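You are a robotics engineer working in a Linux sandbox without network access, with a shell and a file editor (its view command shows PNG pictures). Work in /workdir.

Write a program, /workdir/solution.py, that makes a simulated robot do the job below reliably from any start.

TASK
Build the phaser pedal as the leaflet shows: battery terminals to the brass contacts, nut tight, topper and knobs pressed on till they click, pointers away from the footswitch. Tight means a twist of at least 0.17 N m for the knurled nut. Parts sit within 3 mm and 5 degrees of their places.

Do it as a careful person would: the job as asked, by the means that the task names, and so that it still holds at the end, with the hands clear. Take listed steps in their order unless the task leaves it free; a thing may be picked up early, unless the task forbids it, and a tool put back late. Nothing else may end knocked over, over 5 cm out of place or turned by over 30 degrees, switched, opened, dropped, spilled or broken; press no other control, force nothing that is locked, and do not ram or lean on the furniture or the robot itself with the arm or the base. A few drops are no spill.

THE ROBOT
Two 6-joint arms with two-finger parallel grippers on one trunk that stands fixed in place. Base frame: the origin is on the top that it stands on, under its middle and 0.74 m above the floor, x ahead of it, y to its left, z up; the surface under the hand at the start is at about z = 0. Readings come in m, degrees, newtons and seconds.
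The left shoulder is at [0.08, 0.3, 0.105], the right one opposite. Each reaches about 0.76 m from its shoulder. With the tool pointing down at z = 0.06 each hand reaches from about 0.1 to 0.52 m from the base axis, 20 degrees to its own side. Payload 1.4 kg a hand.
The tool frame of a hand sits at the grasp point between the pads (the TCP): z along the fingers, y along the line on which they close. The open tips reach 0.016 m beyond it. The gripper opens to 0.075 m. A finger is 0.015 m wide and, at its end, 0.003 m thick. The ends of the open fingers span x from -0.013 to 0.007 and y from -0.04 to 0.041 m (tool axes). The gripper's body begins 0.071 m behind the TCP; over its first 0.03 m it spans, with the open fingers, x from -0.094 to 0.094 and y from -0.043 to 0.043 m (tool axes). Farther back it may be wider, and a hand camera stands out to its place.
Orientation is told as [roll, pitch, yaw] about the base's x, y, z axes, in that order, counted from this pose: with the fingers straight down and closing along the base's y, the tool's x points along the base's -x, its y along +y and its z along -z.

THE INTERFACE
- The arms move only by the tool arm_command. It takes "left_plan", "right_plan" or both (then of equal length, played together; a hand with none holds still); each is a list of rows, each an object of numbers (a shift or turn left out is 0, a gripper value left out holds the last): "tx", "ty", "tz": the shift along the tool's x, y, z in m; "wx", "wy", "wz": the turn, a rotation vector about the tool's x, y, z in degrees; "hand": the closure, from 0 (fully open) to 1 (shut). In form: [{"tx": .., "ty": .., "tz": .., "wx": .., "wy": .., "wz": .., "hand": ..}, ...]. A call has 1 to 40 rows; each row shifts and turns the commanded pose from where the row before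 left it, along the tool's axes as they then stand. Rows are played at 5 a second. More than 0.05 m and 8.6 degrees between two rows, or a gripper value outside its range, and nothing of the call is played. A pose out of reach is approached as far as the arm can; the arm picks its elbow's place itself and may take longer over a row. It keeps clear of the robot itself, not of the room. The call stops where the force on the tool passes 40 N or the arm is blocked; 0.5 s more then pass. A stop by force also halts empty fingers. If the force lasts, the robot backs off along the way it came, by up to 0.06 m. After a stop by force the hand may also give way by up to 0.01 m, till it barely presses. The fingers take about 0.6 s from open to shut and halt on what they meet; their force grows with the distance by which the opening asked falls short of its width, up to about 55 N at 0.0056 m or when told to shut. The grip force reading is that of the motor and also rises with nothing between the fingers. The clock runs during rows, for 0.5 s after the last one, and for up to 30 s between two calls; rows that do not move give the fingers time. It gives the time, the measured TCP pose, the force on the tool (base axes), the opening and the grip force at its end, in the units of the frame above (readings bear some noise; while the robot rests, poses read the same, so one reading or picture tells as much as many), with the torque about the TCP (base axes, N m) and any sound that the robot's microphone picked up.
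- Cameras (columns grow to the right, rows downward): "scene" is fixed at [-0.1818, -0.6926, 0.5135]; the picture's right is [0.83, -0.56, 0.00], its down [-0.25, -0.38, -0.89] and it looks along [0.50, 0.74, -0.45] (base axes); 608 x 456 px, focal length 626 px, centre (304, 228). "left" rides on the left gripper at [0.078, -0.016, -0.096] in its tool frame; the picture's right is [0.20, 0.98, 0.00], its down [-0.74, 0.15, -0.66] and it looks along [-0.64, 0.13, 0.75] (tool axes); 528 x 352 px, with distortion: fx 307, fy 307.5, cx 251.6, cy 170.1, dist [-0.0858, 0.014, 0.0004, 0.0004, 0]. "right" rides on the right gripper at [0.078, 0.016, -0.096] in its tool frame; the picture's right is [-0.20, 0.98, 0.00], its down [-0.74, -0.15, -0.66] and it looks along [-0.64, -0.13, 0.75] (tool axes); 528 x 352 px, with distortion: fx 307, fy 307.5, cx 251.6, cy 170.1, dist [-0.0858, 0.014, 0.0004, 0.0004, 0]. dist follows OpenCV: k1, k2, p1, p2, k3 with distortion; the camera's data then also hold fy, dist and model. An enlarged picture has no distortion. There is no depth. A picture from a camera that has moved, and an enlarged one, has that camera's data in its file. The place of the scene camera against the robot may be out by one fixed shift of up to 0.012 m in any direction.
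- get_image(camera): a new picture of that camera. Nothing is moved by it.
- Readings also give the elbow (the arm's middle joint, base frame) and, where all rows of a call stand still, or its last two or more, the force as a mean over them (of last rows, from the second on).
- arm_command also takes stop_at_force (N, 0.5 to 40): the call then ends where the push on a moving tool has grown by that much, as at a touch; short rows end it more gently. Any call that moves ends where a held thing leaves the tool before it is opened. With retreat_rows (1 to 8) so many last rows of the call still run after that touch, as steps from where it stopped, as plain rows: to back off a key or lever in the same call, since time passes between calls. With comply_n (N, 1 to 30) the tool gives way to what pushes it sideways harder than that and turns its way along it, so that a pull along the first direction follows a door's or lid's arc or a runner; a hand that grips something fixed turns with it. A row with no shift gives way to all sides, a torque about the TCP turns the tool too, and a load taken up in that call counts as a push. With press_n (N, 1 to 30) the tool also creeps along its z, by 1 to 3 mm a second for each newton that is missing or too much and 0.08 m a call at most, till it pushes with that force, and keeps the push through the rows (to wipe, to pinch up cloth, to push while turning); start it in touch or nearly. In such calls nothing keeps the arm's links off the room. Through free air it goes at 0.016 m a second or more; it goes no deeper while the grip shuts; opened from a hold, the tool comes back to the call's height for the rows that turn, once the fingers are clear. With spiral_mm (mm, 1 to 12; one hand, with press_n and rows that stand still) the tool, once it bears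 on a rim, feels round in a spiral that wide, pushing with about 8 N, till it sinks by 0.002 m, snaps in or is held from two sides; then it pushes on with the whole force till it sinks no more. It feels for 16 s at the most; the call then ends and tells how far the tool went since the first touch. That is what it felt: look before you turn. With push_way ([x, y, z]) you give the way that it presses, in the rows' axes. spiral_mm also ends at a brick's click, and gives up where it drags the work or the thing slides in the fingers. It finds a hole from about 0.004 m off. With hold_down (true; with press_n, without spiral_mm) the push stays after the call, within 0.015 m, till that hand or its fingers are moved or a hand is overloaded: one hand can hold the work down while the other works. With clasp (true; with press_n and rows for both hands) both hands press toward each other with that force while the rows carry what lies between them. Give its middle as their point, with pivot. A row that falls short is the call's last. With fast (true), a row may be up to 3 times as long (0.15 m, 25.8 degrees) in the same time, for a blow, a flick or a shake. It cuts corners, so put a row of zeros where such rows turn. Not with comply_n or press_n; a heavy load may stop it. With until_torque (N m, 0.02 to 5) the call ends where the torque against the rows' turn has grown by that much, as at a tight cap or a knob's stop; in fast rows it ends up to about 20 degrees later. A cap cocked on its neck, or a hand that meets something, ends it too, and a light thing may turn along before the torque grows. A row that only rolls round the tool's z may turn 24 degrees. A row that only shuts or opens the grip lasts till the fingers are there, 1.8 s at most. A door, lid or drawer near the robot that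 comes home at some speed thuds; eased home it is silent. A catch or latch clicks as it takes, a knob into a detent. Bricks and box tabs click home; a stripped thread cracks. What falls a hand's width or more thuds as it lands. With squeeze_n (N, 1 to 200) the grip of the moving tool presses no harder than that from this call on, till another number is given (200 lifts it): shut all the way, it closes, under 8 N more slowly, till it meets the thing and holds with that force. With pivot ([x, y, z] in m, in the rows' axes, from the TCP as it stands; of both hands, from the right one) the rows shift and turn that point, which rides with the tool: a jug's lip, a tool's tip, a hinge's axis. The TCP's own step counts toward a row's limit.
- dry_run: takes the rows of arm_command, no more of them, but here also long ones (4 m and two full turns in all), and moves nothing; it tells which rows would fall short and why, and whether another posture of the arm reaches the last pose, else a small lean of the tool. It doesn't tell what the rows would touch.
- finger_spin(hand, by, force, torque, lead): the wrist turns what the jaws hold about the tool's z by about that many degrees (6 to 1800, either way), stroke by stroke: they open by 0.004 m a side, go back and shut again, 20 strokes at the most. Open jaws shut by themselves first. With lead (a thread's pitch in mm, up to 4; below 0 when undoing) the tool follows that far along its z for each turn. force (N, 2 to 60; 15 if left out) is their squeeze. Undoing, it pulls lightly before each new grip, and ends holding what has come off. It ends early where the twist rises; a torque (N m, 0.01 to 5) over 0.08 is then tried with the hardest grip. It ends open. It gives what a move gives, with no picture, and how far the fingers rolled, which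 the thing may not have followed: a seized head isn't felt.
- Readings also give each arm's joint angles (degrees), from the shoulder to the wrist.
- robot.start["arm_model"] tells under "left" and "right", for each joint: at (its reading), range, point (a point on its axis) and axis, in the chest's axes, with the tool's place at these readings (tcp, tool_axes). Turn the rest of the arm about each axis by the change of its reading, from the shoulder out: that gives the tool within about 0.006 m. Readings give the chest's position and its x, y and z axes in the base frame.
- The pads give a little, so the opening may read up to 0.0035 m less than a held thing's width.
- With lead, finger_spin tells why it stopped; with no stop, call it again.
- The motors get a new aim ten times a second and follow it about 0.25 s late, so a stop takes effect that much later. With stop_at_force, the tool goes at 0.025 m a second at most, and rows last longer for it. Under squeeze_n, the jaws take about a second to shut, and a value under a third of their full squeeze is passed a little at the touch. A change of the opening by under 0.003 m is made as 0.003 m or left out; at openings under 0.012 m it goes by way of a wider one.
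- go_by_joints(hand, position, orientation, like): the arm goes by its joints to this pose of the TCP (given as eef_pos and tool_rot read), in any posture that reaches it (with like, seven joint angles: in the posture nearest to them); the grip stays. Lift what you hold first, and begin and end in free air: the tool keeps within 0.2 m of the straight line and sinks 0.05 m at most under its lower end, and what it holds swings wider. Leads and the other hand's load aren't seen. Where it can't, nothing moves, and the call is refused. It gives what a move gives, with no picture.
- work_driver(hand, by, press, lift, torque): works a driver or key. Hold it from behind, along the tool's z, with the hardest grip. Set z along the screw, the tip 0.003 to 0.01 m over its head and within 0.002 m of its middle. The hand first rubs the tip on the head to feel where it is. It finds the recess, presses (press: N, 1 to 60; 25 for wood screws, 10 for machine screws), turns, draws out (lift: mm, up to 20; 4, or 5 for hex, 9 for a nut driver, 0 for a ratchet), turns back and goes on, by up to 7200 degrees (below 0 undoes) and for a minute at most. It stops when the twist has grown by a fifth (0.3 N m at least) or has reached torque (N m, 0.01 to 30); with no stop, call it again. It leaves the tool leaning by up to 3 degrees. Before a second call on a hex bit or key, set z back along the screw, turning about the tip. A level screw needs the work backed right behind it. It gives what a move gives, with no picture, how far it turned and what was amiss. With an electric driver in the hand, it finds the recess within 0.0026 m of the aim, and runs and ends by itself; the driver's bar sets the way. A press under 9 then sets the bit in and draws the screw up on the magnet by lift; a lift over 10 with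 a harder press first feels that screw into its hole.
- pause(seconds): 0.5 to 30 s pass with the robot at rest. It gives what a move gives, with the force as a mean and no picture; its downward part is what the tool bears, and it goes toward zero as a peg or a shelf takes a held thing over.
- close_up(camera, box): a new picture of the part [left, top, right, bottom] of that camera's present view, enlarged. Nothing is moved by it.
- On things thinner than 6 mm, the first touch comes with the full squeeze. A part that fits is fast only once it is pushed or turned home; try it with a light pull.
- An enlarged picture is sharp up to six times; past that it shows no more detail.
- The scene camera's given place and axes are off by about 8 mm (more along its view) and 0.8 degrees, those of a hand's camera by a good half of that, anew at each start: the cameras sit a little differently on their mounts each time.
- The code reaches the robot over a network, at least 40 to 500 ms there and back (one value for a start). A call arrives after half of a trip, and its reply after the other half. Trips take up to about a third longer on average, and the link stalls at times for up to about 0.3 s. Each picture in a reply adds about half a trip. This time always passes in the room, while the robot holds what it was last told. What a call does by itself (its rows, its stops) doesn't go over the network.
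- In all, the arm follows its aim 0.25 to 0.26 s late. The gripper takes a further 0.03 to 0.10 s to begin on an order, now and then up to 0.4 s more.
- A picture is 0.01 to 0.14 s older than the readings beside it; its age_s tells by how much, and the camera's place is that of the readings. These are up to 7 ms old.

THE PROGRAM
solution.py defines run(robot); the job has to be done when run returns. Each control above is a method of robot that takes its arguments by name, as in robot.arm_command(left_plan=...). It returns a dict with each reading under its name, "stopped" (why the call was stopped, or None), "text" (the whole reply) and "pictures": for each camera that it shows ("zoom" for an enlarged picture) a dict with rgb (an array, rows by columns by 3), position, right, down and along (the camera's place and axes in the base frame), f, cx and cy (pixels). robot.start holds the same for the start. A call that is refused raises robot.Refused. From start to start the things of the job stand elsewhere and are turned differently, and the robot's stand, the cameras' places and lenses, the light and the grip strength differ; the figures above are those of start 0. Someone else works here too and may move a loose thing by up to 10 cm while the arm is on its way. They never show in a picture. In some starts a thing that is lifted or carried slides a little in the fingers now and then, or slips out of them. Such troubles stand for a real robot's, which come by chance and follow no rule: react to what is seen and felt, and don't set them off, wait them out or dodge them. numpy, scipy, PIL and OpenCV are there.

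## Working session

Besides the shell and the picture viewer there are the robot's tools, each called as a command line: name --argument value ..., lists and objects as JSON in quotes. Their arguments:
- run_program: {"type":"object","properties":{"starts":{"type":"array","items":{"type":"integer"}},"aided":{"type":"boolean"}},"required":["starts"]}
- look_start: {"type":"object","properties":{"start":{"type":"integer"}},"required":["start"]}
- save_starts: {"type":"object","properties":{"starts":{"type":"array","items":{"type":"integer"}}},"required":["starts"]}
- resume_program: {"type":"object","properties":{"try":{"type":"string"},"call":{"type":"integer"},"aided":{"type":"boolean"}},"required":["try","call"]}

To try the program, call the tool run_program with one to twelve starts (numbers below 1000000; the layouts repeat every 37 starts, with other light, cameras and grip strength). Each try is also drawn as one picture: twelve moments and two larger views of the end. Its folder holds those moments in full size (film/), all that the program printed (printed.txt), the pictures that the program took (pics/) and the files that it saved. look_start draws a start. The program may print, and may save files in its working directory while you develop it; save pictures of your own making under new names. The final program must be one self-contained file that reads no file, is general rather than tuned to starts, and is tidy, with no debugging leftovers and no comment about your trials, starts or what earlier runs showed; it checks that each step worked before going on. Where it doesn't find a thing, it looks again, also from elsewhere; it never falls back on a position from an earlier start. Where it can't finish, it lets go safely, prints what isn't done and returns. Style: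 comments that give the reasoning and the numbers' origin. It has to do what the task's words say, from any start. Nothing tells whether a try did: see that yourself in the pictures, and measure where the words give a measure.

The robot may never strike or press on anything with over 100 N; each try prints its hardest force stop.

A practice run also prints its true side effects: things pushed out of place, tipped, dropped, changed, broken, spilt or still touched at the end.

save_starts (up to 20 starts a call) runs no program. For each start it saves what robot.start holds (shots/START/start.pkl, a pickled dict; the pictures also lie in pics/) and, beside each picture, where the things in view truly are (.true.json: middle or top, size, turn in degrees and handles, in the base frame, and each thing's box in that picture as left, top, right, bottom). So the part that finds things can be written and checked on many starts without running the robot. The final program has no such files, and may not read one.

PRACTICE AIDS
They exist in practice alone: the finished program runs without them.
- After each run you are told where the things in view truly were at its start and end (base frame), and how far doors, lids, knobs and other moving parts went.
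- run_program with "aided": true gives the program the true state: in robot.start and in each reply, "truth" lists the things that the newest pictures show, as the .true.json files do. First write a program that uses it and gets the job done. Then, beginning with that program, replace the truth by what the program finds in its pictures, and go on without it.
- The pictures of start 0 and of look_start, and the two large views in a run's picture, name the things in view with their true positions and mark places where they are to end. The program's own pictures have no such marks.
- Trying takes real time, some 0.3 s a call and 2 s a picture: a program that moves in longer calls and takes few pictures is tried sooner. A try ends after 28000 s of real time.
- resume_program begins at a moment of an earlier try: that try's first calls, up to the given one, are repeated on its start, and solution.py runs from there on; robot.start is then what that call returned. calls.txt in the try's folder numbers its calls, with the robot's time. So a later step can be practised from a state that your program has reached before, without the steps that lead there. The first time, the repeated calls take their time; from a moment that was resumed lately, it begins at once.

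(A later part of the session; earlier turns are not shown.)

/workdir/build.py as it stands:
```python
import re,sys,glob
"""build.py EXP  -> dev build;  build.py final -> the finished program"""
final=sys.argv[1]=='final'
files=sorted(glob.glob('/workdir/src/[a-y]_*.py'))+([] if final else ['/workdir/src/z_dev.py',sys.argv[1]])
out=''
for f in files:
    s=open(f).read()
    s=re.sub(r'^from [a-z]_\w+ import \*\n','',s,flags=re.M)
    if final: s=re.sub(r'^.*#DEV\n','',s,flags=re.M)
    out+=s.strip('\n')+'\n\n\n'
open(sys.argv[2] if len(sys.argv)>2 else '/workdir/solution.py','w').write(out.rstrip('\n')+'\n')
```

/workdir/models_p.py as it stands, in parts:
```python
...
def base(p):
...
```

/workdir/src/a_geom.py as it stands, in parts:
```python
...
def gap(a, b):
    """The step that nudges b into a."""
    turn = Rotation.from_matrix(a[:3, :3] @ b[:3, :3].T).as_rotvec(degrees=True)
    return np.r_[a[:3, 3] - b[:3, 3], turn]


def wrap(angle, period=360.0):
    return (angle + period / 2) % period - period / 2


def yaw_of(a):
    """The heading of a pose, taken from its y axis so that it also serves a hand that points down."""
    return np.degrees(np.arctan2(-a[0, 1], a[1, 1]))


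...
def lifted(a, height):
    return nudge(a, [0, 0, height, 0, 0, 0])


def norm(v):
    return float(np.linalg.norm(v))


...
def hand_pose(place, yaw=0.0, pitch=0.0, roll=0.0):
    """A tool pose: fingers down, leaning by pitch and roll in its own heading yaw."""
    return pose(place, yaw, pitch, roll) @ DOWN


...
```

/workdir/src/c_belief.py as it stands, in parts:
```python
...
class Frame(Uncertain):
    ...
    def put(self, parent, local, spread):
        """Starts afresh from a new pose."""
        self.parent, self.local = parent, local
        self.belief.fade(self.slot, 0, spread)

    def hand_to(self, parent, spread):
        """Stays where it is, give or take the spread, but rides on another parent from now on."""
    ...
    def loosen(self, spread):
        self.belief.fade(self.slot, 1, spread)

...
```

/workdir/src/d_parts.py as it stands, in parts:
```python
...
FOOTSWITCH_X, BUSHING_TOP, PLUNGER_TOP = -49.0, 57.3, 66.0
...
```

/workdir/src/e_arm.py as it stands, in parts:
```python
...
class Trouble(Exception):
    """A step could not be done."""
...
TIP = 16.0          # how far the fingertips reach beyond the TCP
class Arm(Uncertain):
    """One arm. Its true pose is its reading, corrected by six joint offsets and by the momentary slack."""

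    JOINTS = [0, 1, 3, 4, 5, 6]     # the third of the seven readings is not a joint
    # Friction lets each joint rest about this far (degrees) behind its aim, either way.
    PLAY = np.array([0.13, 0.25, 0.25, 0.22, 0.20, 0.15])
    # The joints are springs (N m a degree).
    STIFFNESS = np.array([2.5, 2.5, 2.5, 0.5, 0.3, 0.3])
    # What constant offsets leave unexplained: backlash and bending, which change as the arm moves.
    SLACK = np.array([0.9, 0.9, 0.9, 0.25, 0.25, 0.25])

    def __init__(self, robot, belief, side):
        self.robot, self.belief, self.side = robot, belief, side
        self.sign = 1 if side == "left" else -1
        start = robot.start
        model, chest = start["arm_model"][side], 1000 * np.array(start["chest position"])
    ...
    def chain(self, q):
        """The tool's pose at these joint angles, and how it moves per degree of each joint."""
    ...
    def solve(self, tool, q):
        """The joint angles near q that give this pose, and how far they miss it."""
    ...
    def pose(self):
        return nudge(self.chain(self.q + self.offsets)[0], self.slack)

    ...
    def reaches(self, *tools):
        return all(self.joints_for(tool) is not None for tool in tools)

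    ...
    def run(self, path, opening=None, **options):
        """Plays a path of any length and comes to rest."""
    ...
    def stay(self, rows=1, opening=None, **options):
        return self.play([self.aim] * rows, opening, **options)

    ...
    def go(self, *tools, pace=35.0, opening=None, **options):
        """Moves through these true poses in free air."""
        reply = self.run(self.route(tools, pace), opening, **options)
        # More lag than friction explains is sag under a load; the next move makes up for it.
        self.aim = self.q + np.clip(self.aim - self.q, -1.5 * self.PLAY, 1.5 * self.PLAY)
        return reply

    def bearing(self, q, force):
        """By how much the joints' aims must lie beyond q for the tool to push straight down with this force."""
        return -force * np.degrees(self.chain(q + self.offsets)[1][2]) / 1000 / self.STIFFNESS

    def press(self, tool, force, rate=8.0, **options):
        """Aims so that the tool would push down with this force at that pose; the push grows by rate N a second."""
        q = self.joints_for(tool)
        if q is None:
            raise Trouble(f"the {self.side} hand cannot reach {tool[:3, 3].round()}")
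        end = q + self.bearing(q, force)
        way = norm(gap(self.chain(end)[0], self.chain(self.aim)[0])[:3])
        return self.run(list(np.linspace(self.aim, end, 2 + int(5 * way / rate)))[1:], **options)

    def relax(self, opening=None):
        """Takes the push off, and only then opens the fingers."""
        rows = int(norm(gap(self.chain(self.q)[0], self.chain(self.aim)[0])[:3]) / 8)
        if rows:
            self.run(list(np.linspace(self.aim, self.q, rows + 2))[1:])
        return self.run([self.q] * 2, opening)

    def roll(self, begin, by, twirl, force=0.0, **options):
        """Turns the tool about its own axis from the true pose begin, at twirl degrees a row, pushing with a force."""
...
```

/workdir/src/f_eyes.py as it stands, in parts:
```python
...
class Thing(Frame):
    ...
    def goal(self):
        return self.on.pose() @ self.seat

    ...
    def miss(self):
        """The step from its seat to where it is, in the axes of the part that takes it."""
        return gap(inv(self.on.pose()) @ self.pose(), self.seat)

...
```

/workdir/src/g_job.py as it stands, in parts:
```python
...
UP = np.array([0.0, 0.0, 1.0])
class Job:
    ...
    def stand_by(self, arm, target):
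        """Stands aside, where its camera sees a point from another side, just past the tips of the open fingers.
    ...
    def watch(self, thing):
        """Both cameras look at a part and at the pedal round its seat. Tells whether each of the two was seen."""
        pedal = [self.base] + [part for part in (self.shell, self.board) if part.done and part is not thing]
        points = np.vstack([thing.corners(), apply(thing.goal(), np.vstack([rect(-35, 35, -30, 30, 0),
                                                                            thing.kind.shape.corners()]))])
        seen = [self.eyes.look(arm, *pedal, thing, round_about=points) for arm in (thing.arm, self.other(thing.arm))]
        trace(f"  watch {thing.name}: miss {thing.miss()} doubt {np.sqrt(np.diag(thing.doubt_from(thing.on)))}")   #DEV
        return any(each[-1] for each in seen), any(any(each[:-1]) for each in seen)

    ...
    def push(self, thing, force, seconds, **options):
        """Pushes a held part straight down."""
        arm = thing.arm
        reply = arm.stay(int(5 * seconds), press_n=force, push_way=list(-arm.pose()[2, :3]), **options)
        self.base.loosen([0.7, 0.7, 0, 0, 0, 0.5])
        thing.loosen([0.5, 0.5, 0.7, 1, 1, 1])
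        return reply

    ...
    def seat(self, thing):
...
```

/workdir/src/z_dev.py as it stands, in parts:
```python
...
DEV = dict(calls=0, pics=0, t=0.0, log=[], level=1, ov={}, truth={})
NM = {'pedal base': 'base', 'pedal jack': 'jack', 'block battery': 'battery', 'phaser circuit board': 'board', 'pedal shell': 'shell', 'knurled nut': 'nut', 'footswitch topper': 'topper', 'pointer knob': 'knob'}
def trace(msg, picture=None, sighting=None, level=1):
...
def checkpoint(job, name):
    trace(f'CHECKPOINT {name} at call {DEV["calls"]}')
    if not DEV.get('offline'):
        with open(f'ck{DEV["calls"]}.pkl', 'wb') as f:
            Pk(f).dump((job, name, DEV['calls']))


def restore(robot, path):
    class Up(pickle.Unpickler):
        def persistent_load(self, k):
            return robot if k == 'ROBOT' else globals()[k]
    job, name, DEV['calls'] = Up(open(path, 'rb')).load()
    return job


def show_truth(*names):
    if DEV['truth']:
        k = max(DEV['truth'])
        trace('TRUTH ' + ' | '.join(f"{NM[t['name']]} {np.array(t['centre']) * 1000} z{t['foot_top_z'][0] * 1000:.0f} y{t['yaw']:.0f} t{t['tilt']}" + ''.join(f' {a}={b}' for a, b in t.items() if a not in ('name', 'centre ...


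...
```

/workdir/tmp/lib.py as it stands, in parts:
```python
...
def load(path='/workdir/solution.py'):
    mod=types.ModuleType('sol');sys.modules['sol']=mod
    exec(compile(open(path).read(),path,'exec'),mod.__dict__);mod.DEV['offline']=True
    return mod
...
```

```bash
cd /workdir; python3 - <<'E'
s=open('src/e_arm.py').read()
s=s.replace('''    # The joints are springs (N m a degree).
    STIFFNESS = np.array([2.5, 2.5, 2.5, 0.5, 0.3, 0.3])''','''    # The joints act as springs of 80 and 10 N m a radian: their lag against the force read under a steady push.
    STIFFNESS = np.radians([80, 80, 80, 10, 10, 10])''')
s=s.replace('''    def bearing(self, q, force):
        """By how much the joints' aims must lie beyond q for the tool to push straight down with this force."""
        return -force * np.degrees(self.chain(q + self.offsets)[1][2]) / 1000 / self.STIFFNESS

    def press(self, tool, force, rate=8.0, **options):
        """Aims so that the tool would push down with this force at that pose; the push grows by rate N a second."""''','''    def bearing(self, q, force, twist=0.0):
        """How far beyond q the joints must aim for the tool to push straight down, and to twist clockwise (N m)."""
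        rates = self.chain(q + self.offsets)[1]
        return -(force * np.degrees(rates[2]) / 1000 + twist * rates[5]) / self.STIFFNESS

    def exerted(self):
        """The downward push and the clockwise twist that the joints' lag stands for."""
        rates = self.chain(self.q + self.offsets)[1]
        wrench = np.linalg.solve(rates.T, self.STIFFNESS * (self.aim - self.q))
        return -1000 * np.radians(wrench[2]), -wrench[5]

    def press(self, tool, force, twist=0.0, pace=5.0, **options):
        """Moves the aim at pace (mm a row) to where the tool would push and twist that hard at this true pose."""''')
s=s.replace('''        end = q + self.bearing(q, force)
        way = norm(gap(self.chain(end)[0], self.chain(self.aim)[0])[:3])
        return self.run(list(np.linspace(self.aim, end, 2 + int(5 * way / rate)))[1:], **options)''','''        return self.ease(q + self.bearing(q, force, twist), pace, **options)

    def ease(self, aim, pace, **options):
        way = norm(gap(self.chain(aim)[0], self.chain(self.aim)[0]))
        return self.run(list(np.linspace(self.aim, aim, 2 + int(way / pace)))[1:], **options)''')
s=s.replace('''        rows = int(norm(gap(self.chain(self.q)[0], self.chain(self.aim)[0])[:3]) / 8)
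        if rows:
            self.run(list(np.linspace(self.aim, self.q, rows + 2))[1:])
        return self.run([self.q] * 2, opening)''','''        if np.any(np.abs(self.aim - self.q) > 2 * self.PLAY):
            self.ease(self.q, 8.0)
        return self.stay(1, opening)''')
open('src/e_arm.py','w').write(s)
E
cat > tmp/exp.py <<'E'
def main(robot):
    job = restore(robot, '/workdir/runs/015_start1/ck240.pkl')
    nut, arm = job.nut, job.arms[1]
    for a in job.arms: a.aim = a.q + a.lag
    arm.aim = arm.solve(lifted(arm.chain(arm.q)[0], -8), arm.q)[0]
    nut.hand_to(job.base, [.3, .3, .5, 1, 1, 2]); arm.load = None
    arm.relax(44)
    arm.go(lifted(arm.pose(), 10))
    job.stand_by(job.arms[0], nut.goal()[:3, 3] + 10 * UP)
    def look(tag):
        job.base.loosen([1, 1, 0, 0, 0, 1])
        ok = job.watch(nut)
        trace(f'{tag} miss {nut.miss()} tool-nut {arm.pose()[:3, 3] - nut.pose()[:3, 3]} q6 {arm.q[5]:.0f}')
        if not all(ok):
            raise Trouble('lost')
    def at(yaw, up=3.0):
        return hand_pose(np.r_[nut.goal()[:2, 3], nut.pose()[2, 3] + TIP + up], yaw)
    way = nut.pose()[:2, 3] - arm.points[0, :2]; mid = np.degrees(np.arctan2(way[1], way[0]))
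    for k in range(15):
        start = mid + 100; start += wrap(yaw_of(nut.pose()) + 15 - start, 30)
        if not arm.reaches(at(start)): start -= 30
        now = yaw_of(arm.pose())
        arm.roll(at(now), -((start - now) % 360), 18)
        look('back')
        if norm(gap(arm.pose(), at(start))[:3]) > 2:
            arm.go(at(start), pace=10)
            trace(f'before grip {gap(arm.pose(), at(start))}')
        arm.stay(opening=0, squeeze_n=20); nut.hand_to(arm, [.5, .5, .5, 1, 1, 5]); arm.load = nut
        by = max(b for b in range(100, 250, 5) if arm.reaches(at(start) @ pose(yaw=b), at(start) @ pose(yaw=b - 30)))
        r = arm.roll(at(start), by - 5, 18 if nut.miss()[2] > 1.2 else 6, 5, until_torque=0.15)
        trace(f'by {by} Mz {r["right_moment"][2]} Fz {r["right_force"][2]} {np.array(arm.exerted())} {(r["stopped"] or "")[:40]}')
        nut.hand_to(job.base, [.3, .3, .5, 1, 1, 3]); arm.load = None
        show_truth('nut', 'base')
        if r['stopped'] and nut.miss()[2] < 1.2:
            break
        arm.relax(40)
    look('end')
    checkpoint(job, 'down')
E
python3 build.py tmp/exp.py
```

```text
(no output)
```

resume_program --try "015_start1" --call 240 --aided true

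```text
start 1: the program ran to its end; ended at 432 s after 95 calls; force stops 0; side effects: none; picture: runs/020_start1/film.png
truly, at the start (base frame, m): pedal base middle [0.302, -0.036, 0.034], turned -93.0 degrees; pedal jack middle [0.233, 0.246, 0.016], turned -68.0 degrees; pedal jack middle [0.284, 0.267, 0.016], turned -68.0 degrees; block battery middle [0.358, 0.253, 0.015], turned -68.0 degrees; phaser circuit board middle [0.278, 0.188, 0.032], turned -68.0 degrees; pedal shell middle [0.291, -0.143, 0.027], turned -90.0 degrees; knurled nut middle [0.231, -0.2, 0.011], turned 0.0 degrees; footswitch topper middle [0.261, -0.244, 0.013], turned 0.0 degrees; pointer knob middle [0.321, -0.245, 0.015], turned -90.0 degrees; teal band t-shirt middle [0.513, -0.271, 0.032], its own corners (two of the hem, then the upper outer ends) [[0.434, -0.275, 0.001], [0.506, -0.267, 0.001], [0.562, -0.369, 0.001], [0.458, -0.194, 0.001]], the middle of its top edge [0.597, -0.293, 0.005], 21% lying open; pedal electronics board middle [0.304, 0.231, 0.008], turned -68.0 degrees; pedal leaflet middle [0.595, 0.293, 0.133], turned -91.0 degrees; pedal hardware board middle [0.291, -0.183, 0.005], turned -90.0 degrees; lantern pane middle [0.363, 0.447, -0.217], turned -90.0 degrees; lantern pane middle [0.311, 0.447, -0.217], turned -90.0 degrees; lantern glass board middle [0.285, 0.355, -0.24], turned -90.0 degrees
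truly, at the end (base frame, m): pedal base middle [0.3, -0.042, 0.034], turned -99.0 degrees; pedal jack middle [0.33, -0.027, 0.017], turned 81.0 degrees; phaser circuit board middle [0.331, -0.046, 0.044], turned -99.0 degrees; pedal shell middle [0.3, -0.042, 0.028], turned -99.0 degrees; knurled nut middle [0.252, -0.034, 0.053], turned -67.0 degrees; footswitch topper middle [0.261, -0.244, 0.013], turned 0.0 degrees; pointer knob middle [0.291, -0.2, 0.015], turned -90.0 degrees; pointer knob middle [0.321, -0.245, 0.015], turned -90.0 degrees; pointer knob middle [0.351, -0.201, 0.015], turned -90.0 degrees; pedal hardware board middle [0.291, -0.182, 0.005], turned -90.0 degrees; pedal electronics board middle [0.304, 0.231, 0.008], turned -68.0 degrees; teal band t-shirt middle [0.513, -0.271, 0.032], its own corners (two of the hem, then the upper outer ends) [[0.434, -0.275, 0.001], [0.506, -0.267, 0.001], [0.562, -0.369, 0.001], [0.458, -0.194, 0.001]], the middle of its top edge [0.597, -0.293, 0.005], 21% lying open; pedal leaflet middle [0.595, 0.293, 0.133], turned -91.0 degrees
ss [  -0.41    0.34    4.02    0.03    1.08 -127.  ] tool-nut [ 0.99 -1.51 16.89] q6 -89
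279 317.4 before grip [-0.07 -1.43 -0.87 -0.24  0.08  0.06]
281 323.0 by 215 Mz 0.07 Fz 3.2 [5.41 0.21] 
281 323.0 TRUTH base [302. -36.  34.] z0 y-93 t0 | nut [253. -34.  57.] z52 y18 t0
286 329.0 back miss [-0.25  0.43  3.42  1.24 -0.61 20.18] tool-nut [ 0.38 -1.6  17.58] q6 -94
288 336.0 by 225 Mz 0.02 Fz 3.7 [5.13 0.26] 
288 336.0 TRUTH base [302. -36.  34.] z0 y-92 t0 | nut [253. -34.  56.] z51 y157 t0
293 342.0 back miss [ -0.37   0.25   2.9    0.17  -0.44 158.74] tool-nut [ 0.5  -0.86 16.43] q6 -82
294 344.0 before grip [ 0.46 -1.48  0.26 -0.26 -0.03 -0.05]
296 349.8 by 210 Mz 0.01 Fz 5.0 [6.36 0.26] 
296 349.8 TRUTH base [302. -36.  34.] z0 y-92 t0 | nut [253. -34.  55.] z51 y-39 t0
301 355.9 back miss [ -0.29   0.17   2.4    0.24  -0.35 -38.34] tool-nut [ 0.42 -0.98 17.91] q6 -85
303 363.1 by 215 Mz 0.08 Fz 3.3 [4.29 0.19] 
303 363.1 TRUTH base [302. -36.  34.] z0 y-92 t0 | nut [253. -34.  55.] z50 y110 t0
308 369.3 back miss [ -0.31   0.2    1.68   0.34  -0.85 112.21] tool-nut [ 0.88 -1.46 18.55] q6 -93
310 376.1 by 220 Mz 0.08 Fz 3.7 [5.31 0.24] 
310 376.1 TRUTH base [302. -36.  34.] z0 y-92 t0 | nut [253. -34.  54.] z50 y-103 t0
315 382.1 back miss [  -0.26    0.15    1.12    0.66    0.18 -101.07] tool-nut [ 0.5  -0.77 16.83] q6 -89
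316 384.1 before grip [ 0.28 -0.1   0.07 -0.11 -0.2  -0.02]
318 396.2 by 215 Mz 0.0 Fz 4.0 [5.87 0.33] 
318 396.2 TRUTH base [302. -36.  34.] z0 y-92 t0 | nut [253. -34.  54.] z49 y54 t0
323 402.2 back miss [-1.24  0.77 -0.76  1.01 -0.61 55.02] tool-nut [ 1.07 -1.79 17.86] q6 -91
325 414.3 by 220 Mz 0.13 Fz 2.8 [4.44 0.27] 
325 414.3 TRUTH base [302. -37.  34.] z0 y-93 t0 | nut [253. -34.  53.] z49 y-55 t0
330 420.3 back miss [   0.31   -1.4     0.66   -0.44    0.11 -164.06] tool-nut [ 1.98 -0.91 17.56] q6 -92
331 422.3 before grip [-0.13 -0.84 -0.87 -0.52  0.04  0.06]
333 431.4 by 220 Mz 0.02 Fz 0.3 [0. 0.] stopped in row 24 (right hand): the held
333 431.4 TRUTH base [300. -42.  34.] z0 y-99 t0 | nut [252. -34.  53.] z49 y-67 t0
335 431.4 end miss [15.92  8.64 -1.53 -0.49 -6.25 67.08] tool-nut [ 0.07  0.39 19.48] q6 26
Traceback (most recent call last):
  File "solution.py", line 1461, in run
    main(robot)
    ~~~~^^^^^^^
  File "solution.py", line 1506, in main
    look('end')
    ~~~~^^^^^^^
  File "solution.py", line 1484, in look
    raise Trouble('lost')
<run_path>.Trouble: lost

real 304.60465240478516 cpu 6.231707559
```

```bash
cd /workdir; grep -v "   see\|watch\|^[0-9 .]*      arm" runs/020_start1/trace.txt | cut -c1-200 | head -30; tail -42 runs/020_start1/trace.txt | cut -c1-330
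```

```text
243 254.5   standby -26 0 -20 [101.92 171.03 226.4 ]
247 260.0 back miss [-0.11  0.18  6.59  0.15  0.16  0.37] tool-nut [ 0.06 -1.28 18.69] q6 -101
249 267.7 by 230 Mz 0.01 Fz 3.3 [3.98 0.11] 
249 267.7 TRUTH base [302. -36.  34.] z0 y-93 t0 | nut [253. -34.  59.] z54 y140 t0
254 273.7 back miss [ -0.45   0.37   5.78   0.82  -0.29 140.81] tool-nut [-0.44 -2.09 16.3 ] q6 -87
255 275.7 before grip [ 0.61 -0.34  1.23  0.14 -0.45 -0.25]
257 281.3 by 215 Mz 0.05 Fz 3.7 [4.63 0.1 ] 
257 281.3 TRUTH base [302. -36.  34.] z0 y-93 t0 | nut [253. -34.  58.] z54 y-72 t0
262 287.3 back miss [ -0.4    0.36   5.25   0.35   0.64 -70.56] tool-nut [ 0.28 -2.9  16.57] q6 -92
263 289.3 before grip [-0.24 -1.1   0.53 -0.14 -0.12  0.06]
265 294.9 by 220 Mz 0.01 Fz 4.2 [7.09 0.32] 
265 294.9 TRUTH base [302. -36.  34.] z0 y-93 t0 | nut [253. -34.  58.] z53 y73 t0
270 301.0 back miss [-0.47  0.29  4.61  0.88  0.24 76.89] tool-nut [ 0.44 -1.75 17.23] q6 -86
271 303.0 before grip [-0.16  0.4   0.49 -0.4   0.11 -0.13]
273 309.3 by 215 Mz 0.03 Fz 5.1 [6.33 0.38] 
273 309.3 TRUTH base [302. -36.  34.] z0 y-93 t0 | nut [253. -34.  57.] z53 y-129 t0
278 315.3 back miss [  -0.41    0.34    4.02    0.03    1.08 -127.  ] tool-nut [ 0.99 -1.51 16.89] q6 -89
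279 317.4 before grip [-0.07 -1.43 -0.87 -0.24  0.08  0.06]
281 323.0 by 215 Mz 0.07 Fz 3.2 [5.41 0.21] 
281 323.0 TRUTH base [302. -36.  34.] z0 y-93 t0 | nut [253. -34.  57.] z52 y18 t0
286 329.0 back miss [-0.25  0.43  3.42  1.24 -0.61 20.18] tool-nut [ 0.38 -1.6  17.58] q6 -94
288 336.0 by 225 Mz 0.02 Fz 3.7 [5.13 0.26] 
288 336.0 TRUTH base [302. -36.  34.] z0 y-92 t0 | nut [253. -34.  56.] z51 y157 t0
293 342.0 back miss [ -0.37   0.25   2.9    0.17  -0.44 158.74] tool-nut [ 0.5  -0.86 16.43] q6 -82
294 344.0 before grip [ 0.46 -1.48  0.26 -0.26 -0.03 -0.05]
296 349.8 by 210 Mz 0.01 Fz 5.0 [6.36 0.26] 
296 349.8 TRUTH base [302. -36.  34.] z0 y-92 t0 | nut [253. -34.  55.] z51 y-39 t0
301 355.9 back miss [ -0.29   0.17   2.4    0.24  -0.35 -38.34] tool-nut [ 0.42 -0.98 17.91] q6 -85
303 363.1 by 215 Mz 0.08 Fz 3.3 [4.29 0.19] 
303 363.1 TRUTH base [302. -36.  34.] z0 y-92 t0 | nut [253. -34.  55.] z50 y110 t0
314 382.1    see shell r19 0.56/0.80 s7 len 361 d[ 0.5  -0.77  1.3  -0.55  0.09 -0.07]
314 382.1    see nut r19 0.55/0.81 s3 len 100 d[-0.15  1.29 -0.38  1.96  0.15  1.46]
315 382.1    see shell l20 0.42/0.76 s2 len 310 d[-0.26 -0.14 -0.09  0.02 -0.03  0.12]
315 382.1    see nut l20 0.28/0.59 s6 len 104 d[ 0.8  -0.38  0.77 -0.55 -0.32 -0.13]
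315 382.1   watch nut: miss [  -0.26    0.15    1.12    0.66    0.18 -101.07] doubt [0.16 0.16 0.14 0.46 0.47 0.77]
315 382.1 back miss [  -0.26    0.15    1.12    0.66    0.18 -101.07] tool-nut [ 0.5  -0.77 16.83] q6 -89
316 384.1 before grip [ 0.28 -0.1   0.07 -0.11 -0.2  -0.02]
317 386.2       arm_command squeeze_n=20 F[-0.5 -0.3 -0.2] M[-0.01 -0.01 -0.02] w23.0 None | 
318 396.2       arm_command fast=False until_torque=0.15 F[0.3 1.8 4. ] M[-0.01 -0.03  0.  ] w22.7 None | 
318 396.2 by 215 Mz 0.0 Fz 4.0 [5.87 0.33] 
318 396.2 TRUTH base [302. -36.  34.] z0 y-92 t0 | nut [253. -34.  54.] z49 y54 t0
321 402.2       arm_command fast=True F[1.5 2.6 1.1] M[-0.05  0.01 -0.01] w39.5 None | 
322 402.2    see shell r21 0.56/0.79 s6 len 366 d[-0.39 -0.4   0.99 -0.52  0.13 -0.07]
322 402.2    see nut r21 0.56/0.83 s3 len 91 d[ 0.82  0.44 -0.08  1.77 -0.49  5.73]
323 402.2    see shell l22 0.44/0.76 s2 len 307 d[ 0.19 -0.18 -0.09  0.02 -0.03  0.12]
323 402.2    see nut l22 0.30/0.51 s6 len 71 d[ 0.85 -0.66  1.26 -0.56  0.17  0.04] FAILED
323 402.2   watch nut: miss [-1.24  0.77 -0.76  1.01 -0.61 55.02] doubt [0.39 0.37 0.61 0.64 0.63 1.06]
323 402.2 back miss [-1.24  0.77 -0.76  1.01 -0.61 55.02] tool-nut [ 1.07 -1.79 17.86] q6 -91
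324 404.9       arm_command squeeze_n=20 F[2.6 6.1 1.6] M[-0.1   0.07 -0.06] w23.8 None | 
325 414.3       arm_command fast=False until_torque=0.15 F[0.3 2.1 2.8] M[-0.01  0.02  0.13] w23.8 None | 
325 414.3 by 220 Mz 0.13 Fz 2.8 [4.44 0.27] 
325 414.3 TRUTH base [302. -37.  34.] z0 y-93 t0 | nut [253. -34.  53.] z49 y-55 t0
328 420.3       arm_command fast=True F[ 0.4  2.  -0.2] M[-0.02  0.   -0.01] w39.8 None | 
329 420.3    see base r23 0.21/0.76 s14 len 158 d[-2.3   2.53 -1.96  0.49 -0.16 -0.37]
329 420.3    see shell r23 0.27/0.81 s133 len 343 d[ 0.37 -0.6  -0.05  1.3   0.34  0.08] FAILED
329 420.3    see nut r23 0.51/0.78 s9 len 143 d[ 0.53  2.37  2.96  1.82  0.57 -4.46]
330 420.3    see shell l24 0.37/0.75 s10 len 308 d[ 1.26 -1.64 -0.21  0.01 -0.04  0.09]
330 420.3    see nut l24 0.29/0.45 s8 len 69 d[-0.11  0.61 -0.92 -0.19  0.15 -0.59] FAILED
330 420.3   watch nut: miss [   0.31   -1.4     0.66   -0.44    0.11 -164.06] doubt [0.41 0.32 0.64 0.55 0.54 0.92]
330 420.3 back miss [   0.31   -1.4     0.66   -0.44    0.11 -164.06] tool-nut [ 1.98 -0.91 17.56] q6 -92
331 422.3 before grip [-0.13 -0.84 -0.87 -0.52  0.04  0.06]
332 424.4       arm_command squeeze_n=20 F[ 1.8 -0.6  0.5] M[ 0.11 -0.05 -0.03] w23.0 None | 
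333 431.4       arm_command fast=False until_torque=0.15 F[ 0.2 -0.1  0.3] M[ 0.   -0.07  0.02] w0.0 stopped in row 24 (right hand): the held thing left the tool; the commanded pose is now the measured one | stopped in row 24 (right hand): the held thing left the tool; the commanded pose is now the measured one
333 431.4 by 220 Mz 0.02 Fz 0.3 [0. 0.] stopped in row 24 (right hand): the held
333 431.4 TRUTH base [300. -42.  34.] z0 y-99 t0 | nut [252. -34.  53.] z49 y-67 t0
334 431.4    see shell r25 0.22/0.34 s16 len 275 d[-0.25  0.8  -3.56  0.24  0.15 -0.29] FAILED
334 431.4    see nut r25 0.06/0.23 s3 len 62 d[ 0.92 -1.52  0.64 -0.98 -0.12  2.5 ] FAILED
335 431.4    see base l26 0.18/0.52 s1 len 136 d[-0.47 -0.14 -0.02 -0.   -0.    0.74] FAILED
335 431.4    see shell l26 0.24/0.47 s20 len 334 d[-2.06 -2.17 -0.02  0.01 -0.02 -3.21] FAILED
335 431.4    see nut l26 0.12/0.33 s2 len 56 d[-0.4   0.59 -0.72  0.67 -1.86  0.18] FAILED
335 431.4   watch nut: miss [15.92  8.64 -1.53 -0.49 -6.25 67.08] doubt [1.24 1.16 1.25 1.58 1.53 5.89]
335 431.4 end miss [15.92  8.64 -1.53 -0.49 -6.25 67.08] tool-nut [ 0.07  0.39 19.48] q6 26
```

```bash
cd /workdir; python3 - <<'E'
s=open('src/g_job.py').read()
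s=s.replace("pedal = [self.base] + [part for part in (self.shell, self.board) if part.done and part is not thing]",
"pedal = [part for part in (self.shell, self.board) if part.done and part is not thing] + [self.base]")
open('src/g_job.py','w').write(s)
E
cat > tmp/exp.py <<'E'
def main(robot):
    job = restore(robot, '/workdir/runs/015_start1/ck240.pkl')
    nut, arm = job.nut, job.arms[1]
    for a in job.arms: a.aim = a.q + a.lag
    arm.aim = arm.solve(lifted(arm.chain(arm.q)[0], -8), arm.q)[0]
    nut.hand_to(job.base, [.3, .3, .5, 1, 1, 2]); arm.load = None
    arm.relax(44)
    arm.go(lifted(arm.pose(), 10))
    job.stand_by(job.arms[0], nut.goal()[:3, 3] + 10 * UP)
    def look(tag):
        job.base.loosen([1, 1, 0, 0, 0, 1])
        ok = job.watch(nut)
        trace(f'{tag} miss {nut.miss()} tool-nut {arm.pose()[:3, 3] - nut.pose()[:3, 3]} q6 {arm.q[5]:.0f}')
        if not all(ok):
            raise Trouble('lost')
    def at(yaw):
        return hand_pose(np.r_[nut.goal()[:2, 3], max(nut.pose()[2, 3] + 1, nut.goal()[2, 3] + 2.5) + TIP], yaw)
    way = nut.pose()[:2, 3] - arm.points[0, :2]; mid = np.degrees(np.arctan2(way[1], way[0]))
    for k in range(15):
        start = mid + 100; start += wrap(yaw_of(nut.pose()) + 15 - start, 30)
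        if not arm.reaches(at(start)): start -= 30
        now = yaw_of(arm.pose())
        arm.roll(at(now), -((start - now) % 360), 20)
        look('back')
        if norm(gap(arm.pose(), at(start))[:3]) > 2.5:
            arm.go(at(start), pace=10)
        lift = nut.miss()[2]
        checkpoint(job, 'stroke')
        arm.stay(opening=0, squeeze_n=200)
        if lift < 0.8:
            break
        by = max(b for b in range(100, 250, 5) if arm.reaches(at(start) @ pose(yaw=b), at(start) @ pose(yaw=b - 30))) - 5
        r = arm.roll(at(start), by, 20, 5, until_torque=0.15)
        nut.put(job.base, pose((FOOTSWITCH_X, 0, nut.seat[2, 3] + lift - by / 360), yaw_of(nut.local) + yaw_of(arm.pose()) - start), [.3, .3, .3, .5, .5, 4])
        arm.relax(40)
    r = arm.roll(at(start), 200, 3, 12, until_torque=0.08)
    trace(f'seat? {r["stopped"]} Mz {r["right_moment"][2]} tool yaw {yaw_of(arm.pose()):.1f} from {start:.1f}'); show_truth('nut', 'base')
    checkpoint(job, 'seated')
    if r['stopped']:
      y0 = yaw_of(arm.pose())
      arm.press(at(y0), 15)
      for k in range(1, 26):
        r = arm.press(at(y0 - 1.5 * k), 15, pace=1)
        t = DEV['truth'].get(max(DEV['truth']))
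        trace(f'{1.5 * k} turned {wrap(y0 - yaw_of(arm.pose())):.1f} Mz {r["right_moment"][2]} Fz {r["right_force"][2]} w {arm.opening:.1f} off {gap(arm.pose(), at(y0))[:3]} ' + ' '.join(f"{NM[x['name']]} {x['yaw']}" for x in t if NM[x['name']] in ('nut', 'base')) + str([l for l in r['text'].split('\n') if 'ound' in l or 'stop' in l] or ''))
        if r['stopped']: break
E
python3 build.py tmp/exp.py
```

```text
(no output)
```

resume_program --try "015_start1" --call 240 --aided true

```text
start 1: the program ran to its end; ended at 295 s after 31 calls; force stops 0; side effects: none; picture: runs/021_start1/film.png
truly, at the start (base frame, m): pedal base middle [0.302, -0.036, 0.034], turned -93.0 degrees; pedal jack middle [0.233, 0.246, 0.016], turned -68.0 degrees; pedal jack middle [0.284, 0.267, 0.016], turned -68.0 degrees; block battery middle [0.358, 0.253, 0.015], turned -68.0 degrees; phaser circuit board middle [0.278, 0.188, 0.032], turned -68.0 degrees; pedal shell middle [0.291, -0.143, 0.027], turned -90.0 degrees; knurled nut middle [0.231, -0.2, 0.011], turned 0.0 degrees; footswitch topper middle [0.261, -0.244, 0.013], turned 0.0 degrees; pointer knob middle [0.321, -0.245, 0.015], turned -90.0 degrees; teal band t-shirt middle [0.513, -0.271, 0.032], its own corners (two of the hem, then the upper outer ends) [[0.434, -0.275, 0.001], [0.506, -0.267, 0.001], [0.562, -0.369, 0.001], [0.458, -0.194, 0.001]], the middle of its top edge [0.597, -0.293, 0.005], 21% lying open; pedal electronics board middle [0.304, 0.231, 0.008], turned -68.0 degrees; pedal leaflet middle [0.595, 0.293, 0.133], turned -91.0 degrees; pedal hardware board middle [0.291, -0.183, 0.005], turned -90.0 degrees; lantern pane middle [0.363, 0.447, -0.217], turned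 -90.0 degrees; lantern pane middle [0.311, 0.447, -0.217], turned -90.0 degrees; lantern glass board middle [0.285, 0.355, -0.24], turned -90.0 degrees
truly, at the end (base frame, m): pedal base middle [0.302, -0.036, 0.034], turned -92.0 degrees; pedal jack middle [0.33, -0.019, 0.017], turned 88.0 degrees; phaser circuit board middle [0.333, -0.038, 0.044], turned -92.0 degrees; pedal shell middle [0.302, -0.036, 0.028], turned -92.0 degrees; knurled nut middle [0.253, -0.034, 0.058], turned -84.0 degrees; footswitch topper middle [0.261, -0.244, 0.013], turned 0.0 degrees; pointer knob middle [0.291, -0.2, 0.015], turned -90.0 degrees; pedal hardware board middle [0.291, -0.182, 0.005], turned -90.0 degrees; pedal electronics board middle [0.304, 0.231, 0.008], turned -68.0 degrees; teal band t-shirt middle [0.513, -0.271, 0.032], its own corners (two of the hem, then the upper outer ends) [[0.434, -0.275, 0.001], [0.506, -0.267, 0.001], [0.562, -0.369, 0.001], [0.458, -0.194, 0.001]], the middle of its top edge [0.597, -0.293, 0.005], 21% lying open
247 259.8 back miss [-0.16  0.63  6.53  0.57  0.25  1.79] tool-nut [ 0.19 -2.08 16.36] q6 -101
254 272.1 back miss [ -0.28   0.27   5.84   0.33  -0.27 141.71] tool-nut [-0.4  -1.84 15.19] q6 -88
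260 277.7 back miss [ -0.51   0.14   5.37   0.56  -0.82 141.91] tool-nut [-1.03 -0.57 14.98] q6 -93
268 290.5 back miss [ -0.43   0.09   4.91   0.28   0.36 -77.97] tool-nut [-0.46 -0.06 15.65] q6 -89
Traceback (most recent call last):
  File "solution.py", line 1461, in run
    main(robot)
    ~~~~^^^^^^^
  File "solution.py", line 1492, in main
    arm.roll(at(now), -((start - now) % 360), 20)
    ~~~~~~~~^^^^^^^^^^^^^^^^^^^^^^^^^^^^^^^^^^^^^
  File "solution.py", line 825, in roll
    raise Trouble(f"the {self.side} hand cannot turn that far")
<run_path>.Trouble: the right hand cannot turn that far

real 109.61413145065308 cpu 2.31273646
```

```bash
cd /workdir; grep -v "   see\|watch" runs/021_start1/trace.txt | cut -c1-220
```

```text
243 254.5   standby -26 0 -20 [101.92 171.03 226.4 ]
245 259.8       arm_command fast=True F[1.1 1.1 0.2] M[-0.02  0.01  0.  ] w44.2 None | 
247 259.8 back miss [-0.16  0.63  6.53  0.57  0.25  1.79] tool-nut [ 0.19 -2.08 16.36] q6 -101
247 259.8 CHECKPOINT stroke at call 247
248 262.1       arm_command squeeze_n=200 F[-0.5  0.8  0.2] M[-0.09 -0.01 -0.03] w22.4 None | 
249 266.3       arm_command fast=True until_torque=0.15 F[1.  2.2 3.5] M[-0.11  0.03  0.  ] w22.1 None | 
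252 272.1       arm_command fast=True F[-1.8 -6.6 -2. ] M[ 0.12 -0.03 -0.07] w40.3 None | 
254 272.1 back miss [ -0.28   0.27   5.84   0.33  -0.27 141.71] tool-nut [-0.4  -1.84 15.19] q6 -88
254 272.1 CHECKPOINT stroke at call 254
255 273.9       arm_command squeeze_n=200 F[ 1.6  1.6 -0.5] M[-0.03  0.02 -0.03] w23.5 None | 
256 275.0       arm_command fast=True until_torque=0.15 F[0.8 1.8 0.8] M[ 0.19 -0.18  0.  ] w23.5 stopped in row 3 (right hand): the torque grew by the amount asked; the commanded pose is now the measured one | stopped i
258 277.7       arm_command fast=True F[-0.4  0.9 -0.8] M[ 0.05 -0.04  0.01] w40.6 None | 
260 277.7 back miss [ -0.51   0.14   5.37   0.56  -0.82 141.91] tool-nut [-1.03 -0.57 14.98] q6 -93
261 279.7 CHECKPOINT stroke at call 261
262 280.8       arm_command squeeze_n=200 F[-0.8  0.3  0. ] M[ 0.27 -0.16  0.05] w22.7 None | 
263 284.3       arm_command fast=True until_torque=0.15 F[1.7 0.9 4.8] M[ 0.13 -0.06  0.03] w22.1 None | 
266 290.5       arm_command fast=True F[1.9 0.6 1.1] M[-0.04  0.02  0.  ] w40.3 None | 
268 290.5 back miss [ -0.43   0.09   4.91   0.28   0.36 -77.97] tool-nut [-0.46 -0.06 15.65] q6 -89
268 290.5 CHECKPOINT stroke at call 268
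269 292.3       arm_command squeeze_n=200 F[0.8 0.8 0.2] M[-0.03  0.06 -0.04] w23.5 None | 
270 293.5       arm_command fast=True until_torque=0.15 F[0.9 3.  0.6] M[ 0.2  -0.28 -0.04] w23.5 stopped in row 3 (right hand): the torque grew by the amount asked; the commanded pose is now the measured one | stopped i
```

```bash
cd /workdir; python3 - <<'E'
s=open('tmp/exp.py').read()
a=s.index("    job = restore");b=s.index("    def look")
s=s[:a]+"    job = restore(robot, '/workdir/runs/021_start1/ck268.pkl')\n    nut, arm = job.nut, job.arms[1]\n"+s[b:]
s=s.replace("arm.roll(at(now), -((start - now) % 360), 20)","if k: arm.roll(at(now), wrap(now - mid) - wrap(start - mid), 20)")
s=s.replace("20, 5, until_torque=0.15)","20, 5)")
s=s.replace("        arm.stay(opening=0, squeeze_n=200)\n","        trace(f'grip off {gap(arm.pose(), at(start))}')\n        arm.stay(opening=0, squeeze_n=200)\n        trace(f'w {arm.opening:.1f}')\n")
s=s.replace("    r = arm.roll(at(start), 200, 3","    arm.press(at(start), 12)\n    r = arm.roll(at(start), 200, 3")
open('tmp/exp.py','w').write(s)
E
python3 build.py tmp/exp.py
```

```text
(no output)
```

resume_program --try "021_start1" --call 268 --aided true

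```text
start 1: the program ran to its end; ended at 430 s after 88 calls; force stops 0; side effects: phaser shell is still touched; phaser nut is still touched; picture: runs/022_start1/film.png
truly, at the start (base frame, m): pedal base middle [0.302, -0.036, 0.034], turned -93.0 degrees; pedal jack middle [0.233, 0.246, 0.016], turned -68.0 degrees; pedal jack middle [0.284, 0.267, 0.016], turned -68.0 degrees; block battery middle [0.358, 0.253, 0.015], turned -68.0 degrees; phaser circuit board middle [0.278, 0.188, 0.032], turned -68.0 degrees; pedal shell middle [0.291, -0.143, 0.027], turned -90.0 degrees; knurled nut middle [0.231, -0.2, 0.011], turned 0.0 degrees; footswitch topper middle [0.261, -0.244, 0.013], turned 0.0 degrees; pointer knob middle [0.321, -0.245, 0.015], turned -90.0 degrees; teal band t-shirt middle [0.513, -0.271, 0.032], its own corners (two of the hem, then the upper outer ends) [[0.434, -0.275, 0.001], [0.506, -0.267, 0.001], [0.562, -0.369, 0.001], [0.458, -0.194, 0.001]], the middle of its top edge [0.597, -0.293, 0.005], 21% lying open; pedal electronics board middle [0.304, 0.231, 0.008], turned -68.0 degrees; pedal leaflet middle [0.595, 0.293, 0.133], turned -91.0 degrees; pedal hardware board middle [0.291, -0.183, 0.005], turned -90.0 degrees; lantern pane middle [0.363, 0.447, -0.217], turned -90.0 degrees; lantern pane middle [0.311, 0.447, -0.217], turned -90.0 degrees; lantern glass board middle [0.285, 0.355, -0.24], turned -90.0 degrees
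truly, at the end (base frame, m): pedal base middle [0.292, -0.052, 0.034], turned -108.0 degrees; pedal jack middle [0.324, -0.043, 0.017], turned 72.0 degrees; phaser circuit board middle [0.322, -0.061, 0.044], turned -108.0 degrees; pedal shell middle [0.292, -0.052, 0.028], turned -108.0 degrees; knurled nut middle [0.246, -0.037, 0.053], turned -64.0 degrees; footswitch topper middle [0.256, -0.253, 0.013], turned -3.0 degrees; pointer knob middle [0.288, -0.21, 0.015], turned -93.0 degrees; pointer knob middle [0.316, -0.255, 0.015], turned -93.0 degrees; pointer knob middle [0.347, -0.212, 0.015], turned -92.0 degrees; pedal hardware board middle [0.288, -0.192, 0.005], turned -93.0 degrees; pedal electronics board middle [0.304, 0.231, 0.008], turned -68.0 degrees; teal band t-shirt middle [0.513, -0.271, 0.032], its own corners (two of the hem, then the upper outer ends) [[0.434, -0.275, 0.001], [0.506, -0.267, 0.001], [0.562, -0.369, 0.001], [0.458, -0.194, 0.001]], the middle of its top edge [0.597, -0.293, 0.005], 21% lying open
5
330 395.9 TRUTH base [299. -42.  34.] z0 y-97 t0 | nut [250. -36.  54.] z49 y-32 t0
332 399.3 1.5 turned 0.1 Mz 0.18 Fz 14.2 w 22.1 off [-1.46 -0.94 -2.72] base -97.0 nut -32.0
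333 400.5 3.0 turned 0.5 Mz 0.45 Fz 14.8 w 22.1 off [-1.05 -1.25 -2.71] base -97.0 nut -32.0
334 401.8 4.5 turned 1.2 Mz 0.45 Fz 13.4 w 22.1 off [-1.04 -1.25 -2.8 ] base -97.0 nut -33.0
335 403.1 6.0 turned 3.0 Mz 0.44 Fz 14.4 w 22.1 off [-1.53 -1.45 -2.78] base -98.0 nut -34.0
336 404.3 7.5 turned 3.8 Mz 0.52 Fz 15.2 w 22.1 off [-1.42 -1.45 -2.77] base -98.0 nut -35.0
337 405.6 9.0 turned 5.3 Mz 0.53 Fz 13.2 w 22.4 off [-1.91 -1.75 -2.65] base -99.0 nut -36.0
338 406.9 10.5 turned 6.5 Mz 0.6 Fz 14.5 w 22.4 off [-1.9  -1.75 -2.74] base -99.0 nut -37.0
339 408.1 12.0 turned 8.1 Mz 0.54 Fz 14.1 w 22.4 off [-2.29 -1.95 -2.72] base -101.0 nut -39.0
340 409.4 13.5 turned 10.5 Mz 0.46 Fz 14.1 w 22.4 off [-3.37 -2.44 -2.59] base -102.0 nut -41.0
341 410.6 15.0 turned 11.3 Mz 0.53 Fz 14.4 w 22.4 off [-3.47 -2.55 -2.68] base -103.0 nut -41.0
342 411.9 16.5 turned 12.5 Mz 0.64 Fz 14.9 w 22.4 off [-3.56 -2.65 -2.66] base -103.0 nut -42.0
343 413.2 18.0 turned 14.8 Mz 0.5 Fz 13.2 w 22.4 off [-4.25 -2.65 -2.74] base -104.0 nut -44.0
344 414.4 19.5 turned 15.6 Mz 0.5 Fz 12.8 w 22.4 off [-4.34 -2.75 -2.92] base -105.0 nut -45.0
345 415.7 21.0 turned 17.3 Mz 0.54 Fz 12.5 w 22.4 off [-5.13 -2.55 -3.01] base -106.0 nut -46.0
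346 417.0 22.5 turned 17.9 Mz 0.62 Fz 15.3 w 22.4 off [-5.12 -2.55 -3.  ] base -106.0 nut -47.0
347 418.2 24.0 turned 20.1 Mz 0.58 Fz 13.5 w 22.7 off [-5.61 -2.75 -3.08] base -108.0 nut -48.0
348 419.5 25.5 turned 23.5 Mz 0.23 Fz 12.8 w 22.7 off [-5.6  -2.85 -3.05] base -108.0 nut -52.0
349 420.8 27.0 turned 25.1 Mz 0.23 Fz 12.8 w 22.4 off [-5.39 -2.95 -3.14] base -108.0 nut -54.0
350 422.0 28.5 turned 26.8 Mz 0.22 Fz 12.9 w 22.4 off [-5.38 -2.96 -3.12] base -108.0 nut -55.0
351 423.3 30.0 turned 28.1 Mz 0.21 Fz 11.3 w 22.4 off [-5.37 -3.06 -3.11] base -108.0 nut -57.0
352 424.6 31.5 turned 29.5 Mz 0.28 Fz 12.0 w 22.4 off [-5.26 -2.96 -3.  ] base -108.0 nut -58.0
353 425.9 33.0 turned 30.9 Mz 0.26 Fz 13.7 w 22.4 off [-5.35 -2.96 -2.99] base -108.0 nut -60.0
354 427.1 34.5 turned 32.3 Mz 0.27 Fz 14.0 w 22.4 off [-5.35 -2.96 -3.08] base -108.0 nut -61.0
355 428.4 36.0 turned 34.1 Mz 0.24 Fz 13.7 w 22.4 off [-5.44 -3.07 -3.16] base -108.0 nut -63.0
356 429.7 37.5 turned 35.3 Mz 0.3 Fz 12.8 w 22.4 off [-5.33 -3.07 -3.05] base -108.0 nut -64.0
real 475.3252775669098 cpu 4.692136456
```

```bash
cd /workdir; grep -v "   see\|watch\|fast=True\|CHECK\|squeeze" runs/022_start1/trace.txt | cut -c1-260 | head -36;  grep  "^34[78]" runs/022_start1/trace.txt | cut -c1-300; python3 - <<'E'
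import pickle
st,log=pickle.load(open('/workdir/runs/022_start1/log.pkl','rb'))
n=268
for e in log:
    if e[0]=='call':
        n+=1
        if e[1]=='arm_command':
            x=[l for l in e[3]['text'].split('\n') if not l.startswith(('time_s','left_','right_','chest')) and 'joints allow' not in l]
            if x: print(n,x,[k for k in e[3] if not k.startswith(('left','right','chest'))])
E
```

```text
270   0.0 back miss [ -0.54   0.09   4.81   0.37   0.76 -78.57] tool-nut [-0.38 -0.11 15.71] q6 -89
270   0.0 grip off [-0.89  0.   -1.29  0.7   0.09  5.73]
271 293.0 w 23.5
277 302.3 back miss [-0.1   0.14  4.48  0.64 -0.18 70.29] tool-nut [ 0.1   0.64 16.15] q6 -89
277 302.3 grip off [ 0.04  0.78 -0.85  0.58  0.27  0.36]
278 304.1 w 23.5
284 313.5 back miss [  -0.08    0.11    4.      0.19    0.18 -140.05] tool-nut [-0.14  0.49 15.65] q6 -83
284 313.5 grip off [-0.19  0.6  -1.35  0.26  0.22  0.48]
285 315.3 w 22.7
291 324.7 back miss [-0.15  0.04  3.36  0.45  0.14 11.7 ] tool-nut [ 0.01 -0.12 16.3 ] q6 -87
291 324.7 grip off [-0.11 -0.07 -0.7   0.39  0.23  0.21]
292 326.5 w 23.5
298 335.9 back miss [ -0.15   0.1    2.82   0.06  -0.43 161.87] tool-nut [-0.21  0.2  15.59] q6 -84
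298 335.9 grip off [-0.33  0.31 -1.41  0.06  0.22  0.19]
299 337.7 w 23.0
305 347.0 back miss [ -0.06   0.16   2.28   0.34  -0.12 -37.38] tool-nut [-0.    0.08 16.57] q6 -89
305 347.0 grip off [-0.03  0.25 -0.43  0.15  0.23  0.25]
306 348.8 w 23.2
312 358.2 back miss [ -0.1    0.16   1.68   0.06  -0.49 111.52] tool-nut [-0.09 -0.56 16.78] q6 -95
312 358.2 grip off [-0.17 -0.39 -0.22  0.13  0.09  0.4 ]
313 359.9 w 23.8
319 369.1 back miss [  -0.18    0.06    1.08    0.19    0.1  -108.23] tool-nut [-1.27  0.62 16.53] q6 -83
319 369.1 grip off [-1.44  0.68 -0.89  0.17  0.16  0.44]
320 370.9 w 23.0
326 380.3 back miss [-0.29  0.02  0.5   0.41 -0.52 54.02] tool-nut [-0.79 -0.38 17.89] q6 -88
326 380.3 grip off [-1.08 -0.35 -0.11  0.07  0.16  0.13]
327 382.1 w 23.5
329 394.5       arm_command fast=False until_torque=0.08 F[-1.7 -2.4  8.5] M[0.06 0.18 0.53] w22.1 None | 
330 395.9       arm_command fast=False until_torque=0.08 F[-0.6 -1.3  0.3] M[0.05 0.09 0.07] w22.1 stopped in row 3 (right hand): the torque grew by the amount asked; the commanded pose is now the measured one | stopped in row 3 (right hand): the torque grew b
330 395.9 seat? stopped in row 3 (right hand): the torque grew by the amount asked; the commanded pose is now the measured one Mz 0.07 tool yaw 34.4 from 149.5
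330 395.9 TRUTH base [299. -42.  34.] z0 y-97 t0 | nut [250. -36.  54.] z49 y-32 t0
332 399.3 1.5 turned 0.1 Mz 0.18 Fz 14.2 w 22.1 off [-1.46 -0.94 -2.72] base -97.0 nut -32.0
333 400.5 3.0 turned 0.5 Mz 0.45 Fz 14.8 w 22.1 off [-1.05 -1.25 -2.71] base -97.0 nut -32.0
334 401.8 4.5 turned 1.2 Mz 0.45 Fz 13.4 w 22.1 off [-1.04 -1.25 -2.8 ] base -97.0 nut -33.0
335 403.1 6.0 turned 3.0 Mz 0.44 Fz 14.4 w 22.1 off [-1.53 -1.45 -2.78] base -98.0 nut -34.0
336 404.3 7.5 turned 3.8 Mz 0.52 Fz 15.2 w 22.1 off [-1.42 -1.45 -2.77] base -98.0 nut -35.0
347 418.2 24.0 turned 20.1 Mz 0.58 Fz 13.5 w 22.7 off [-5.61 -2.75 -3.08] base -108.0 nut -48.0
348 419.5 25.5 turned 23.5 Mz 0.23 Fz 12.8 w 22.7 off [-5.6  -2.85 -3.05] base -108.0 nut -52.0
330 ['stopped in row 3 (right hand): the torque grew by the amount asked; the commanded pose is now the measured one'] ['stopped', 'text', 'time_s', 'stopped in row 3 (right hand)', 'truth']
```

```bash
cd /workdir; cat > tmp/exp.py <<'E'
def main(robot):
    job = restore(robot, '/workdir/runs/022_start1/ck326.pkl')
    nut, arm = job.nut, job.arms[1]
    def at(yaw):
        return hand_pose(nut.goal()[:3, 3] + (5 + TIP) * UP, yaw)
    def say(tag, r):
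        t = DEV['truth'].get(max(DEV['truth']))
        trace(f'{tag} yaw {yaw_of(arm.pose()):.1f} Mz {r["right_moment"][2]} Fz {r["right_force"][2]} w {arm.opening:.1f} off {gap(arm.pose(), at(0))[:3]} ' + ' '.join(f"{NM[x['name']]} {x['yaw']}" for x in t if NM[x['name']] in ('nut', 'base')) + str([l[:40] for l in r['text'].split('\n') if 'ound' in l or 'stop' in l] or ''))
    start = yaw_of(arm.pose()); start += wrap(yaw_of(nut.pose()) + 15 - start, 30)
    say('go', arm.go(at(start), pace=10))
    say('shut', arm.stay(3, opening=0, squeeze_n=200))
    say('press', arm.press(at(start), 11))
    for k in range(2):
        r = arm.roll(at(start - 105 * k), 105, 3, 11, until_torque=0.1); say('roll', r)
        if r['stopped']: break
    checkpoint(job, 'seated')
    y0 = yaw_of(arm.pose())
    say('press', arm.press(at(y0), 12))
    for k in range(1, 22):
        r = arm.press(at(y0 - 2 * k), 12, pace=1); say(2 * k, r)
        if r['stopped']: break
E
python3 build.py tmp/exp.py
```

```text
(no output)
```

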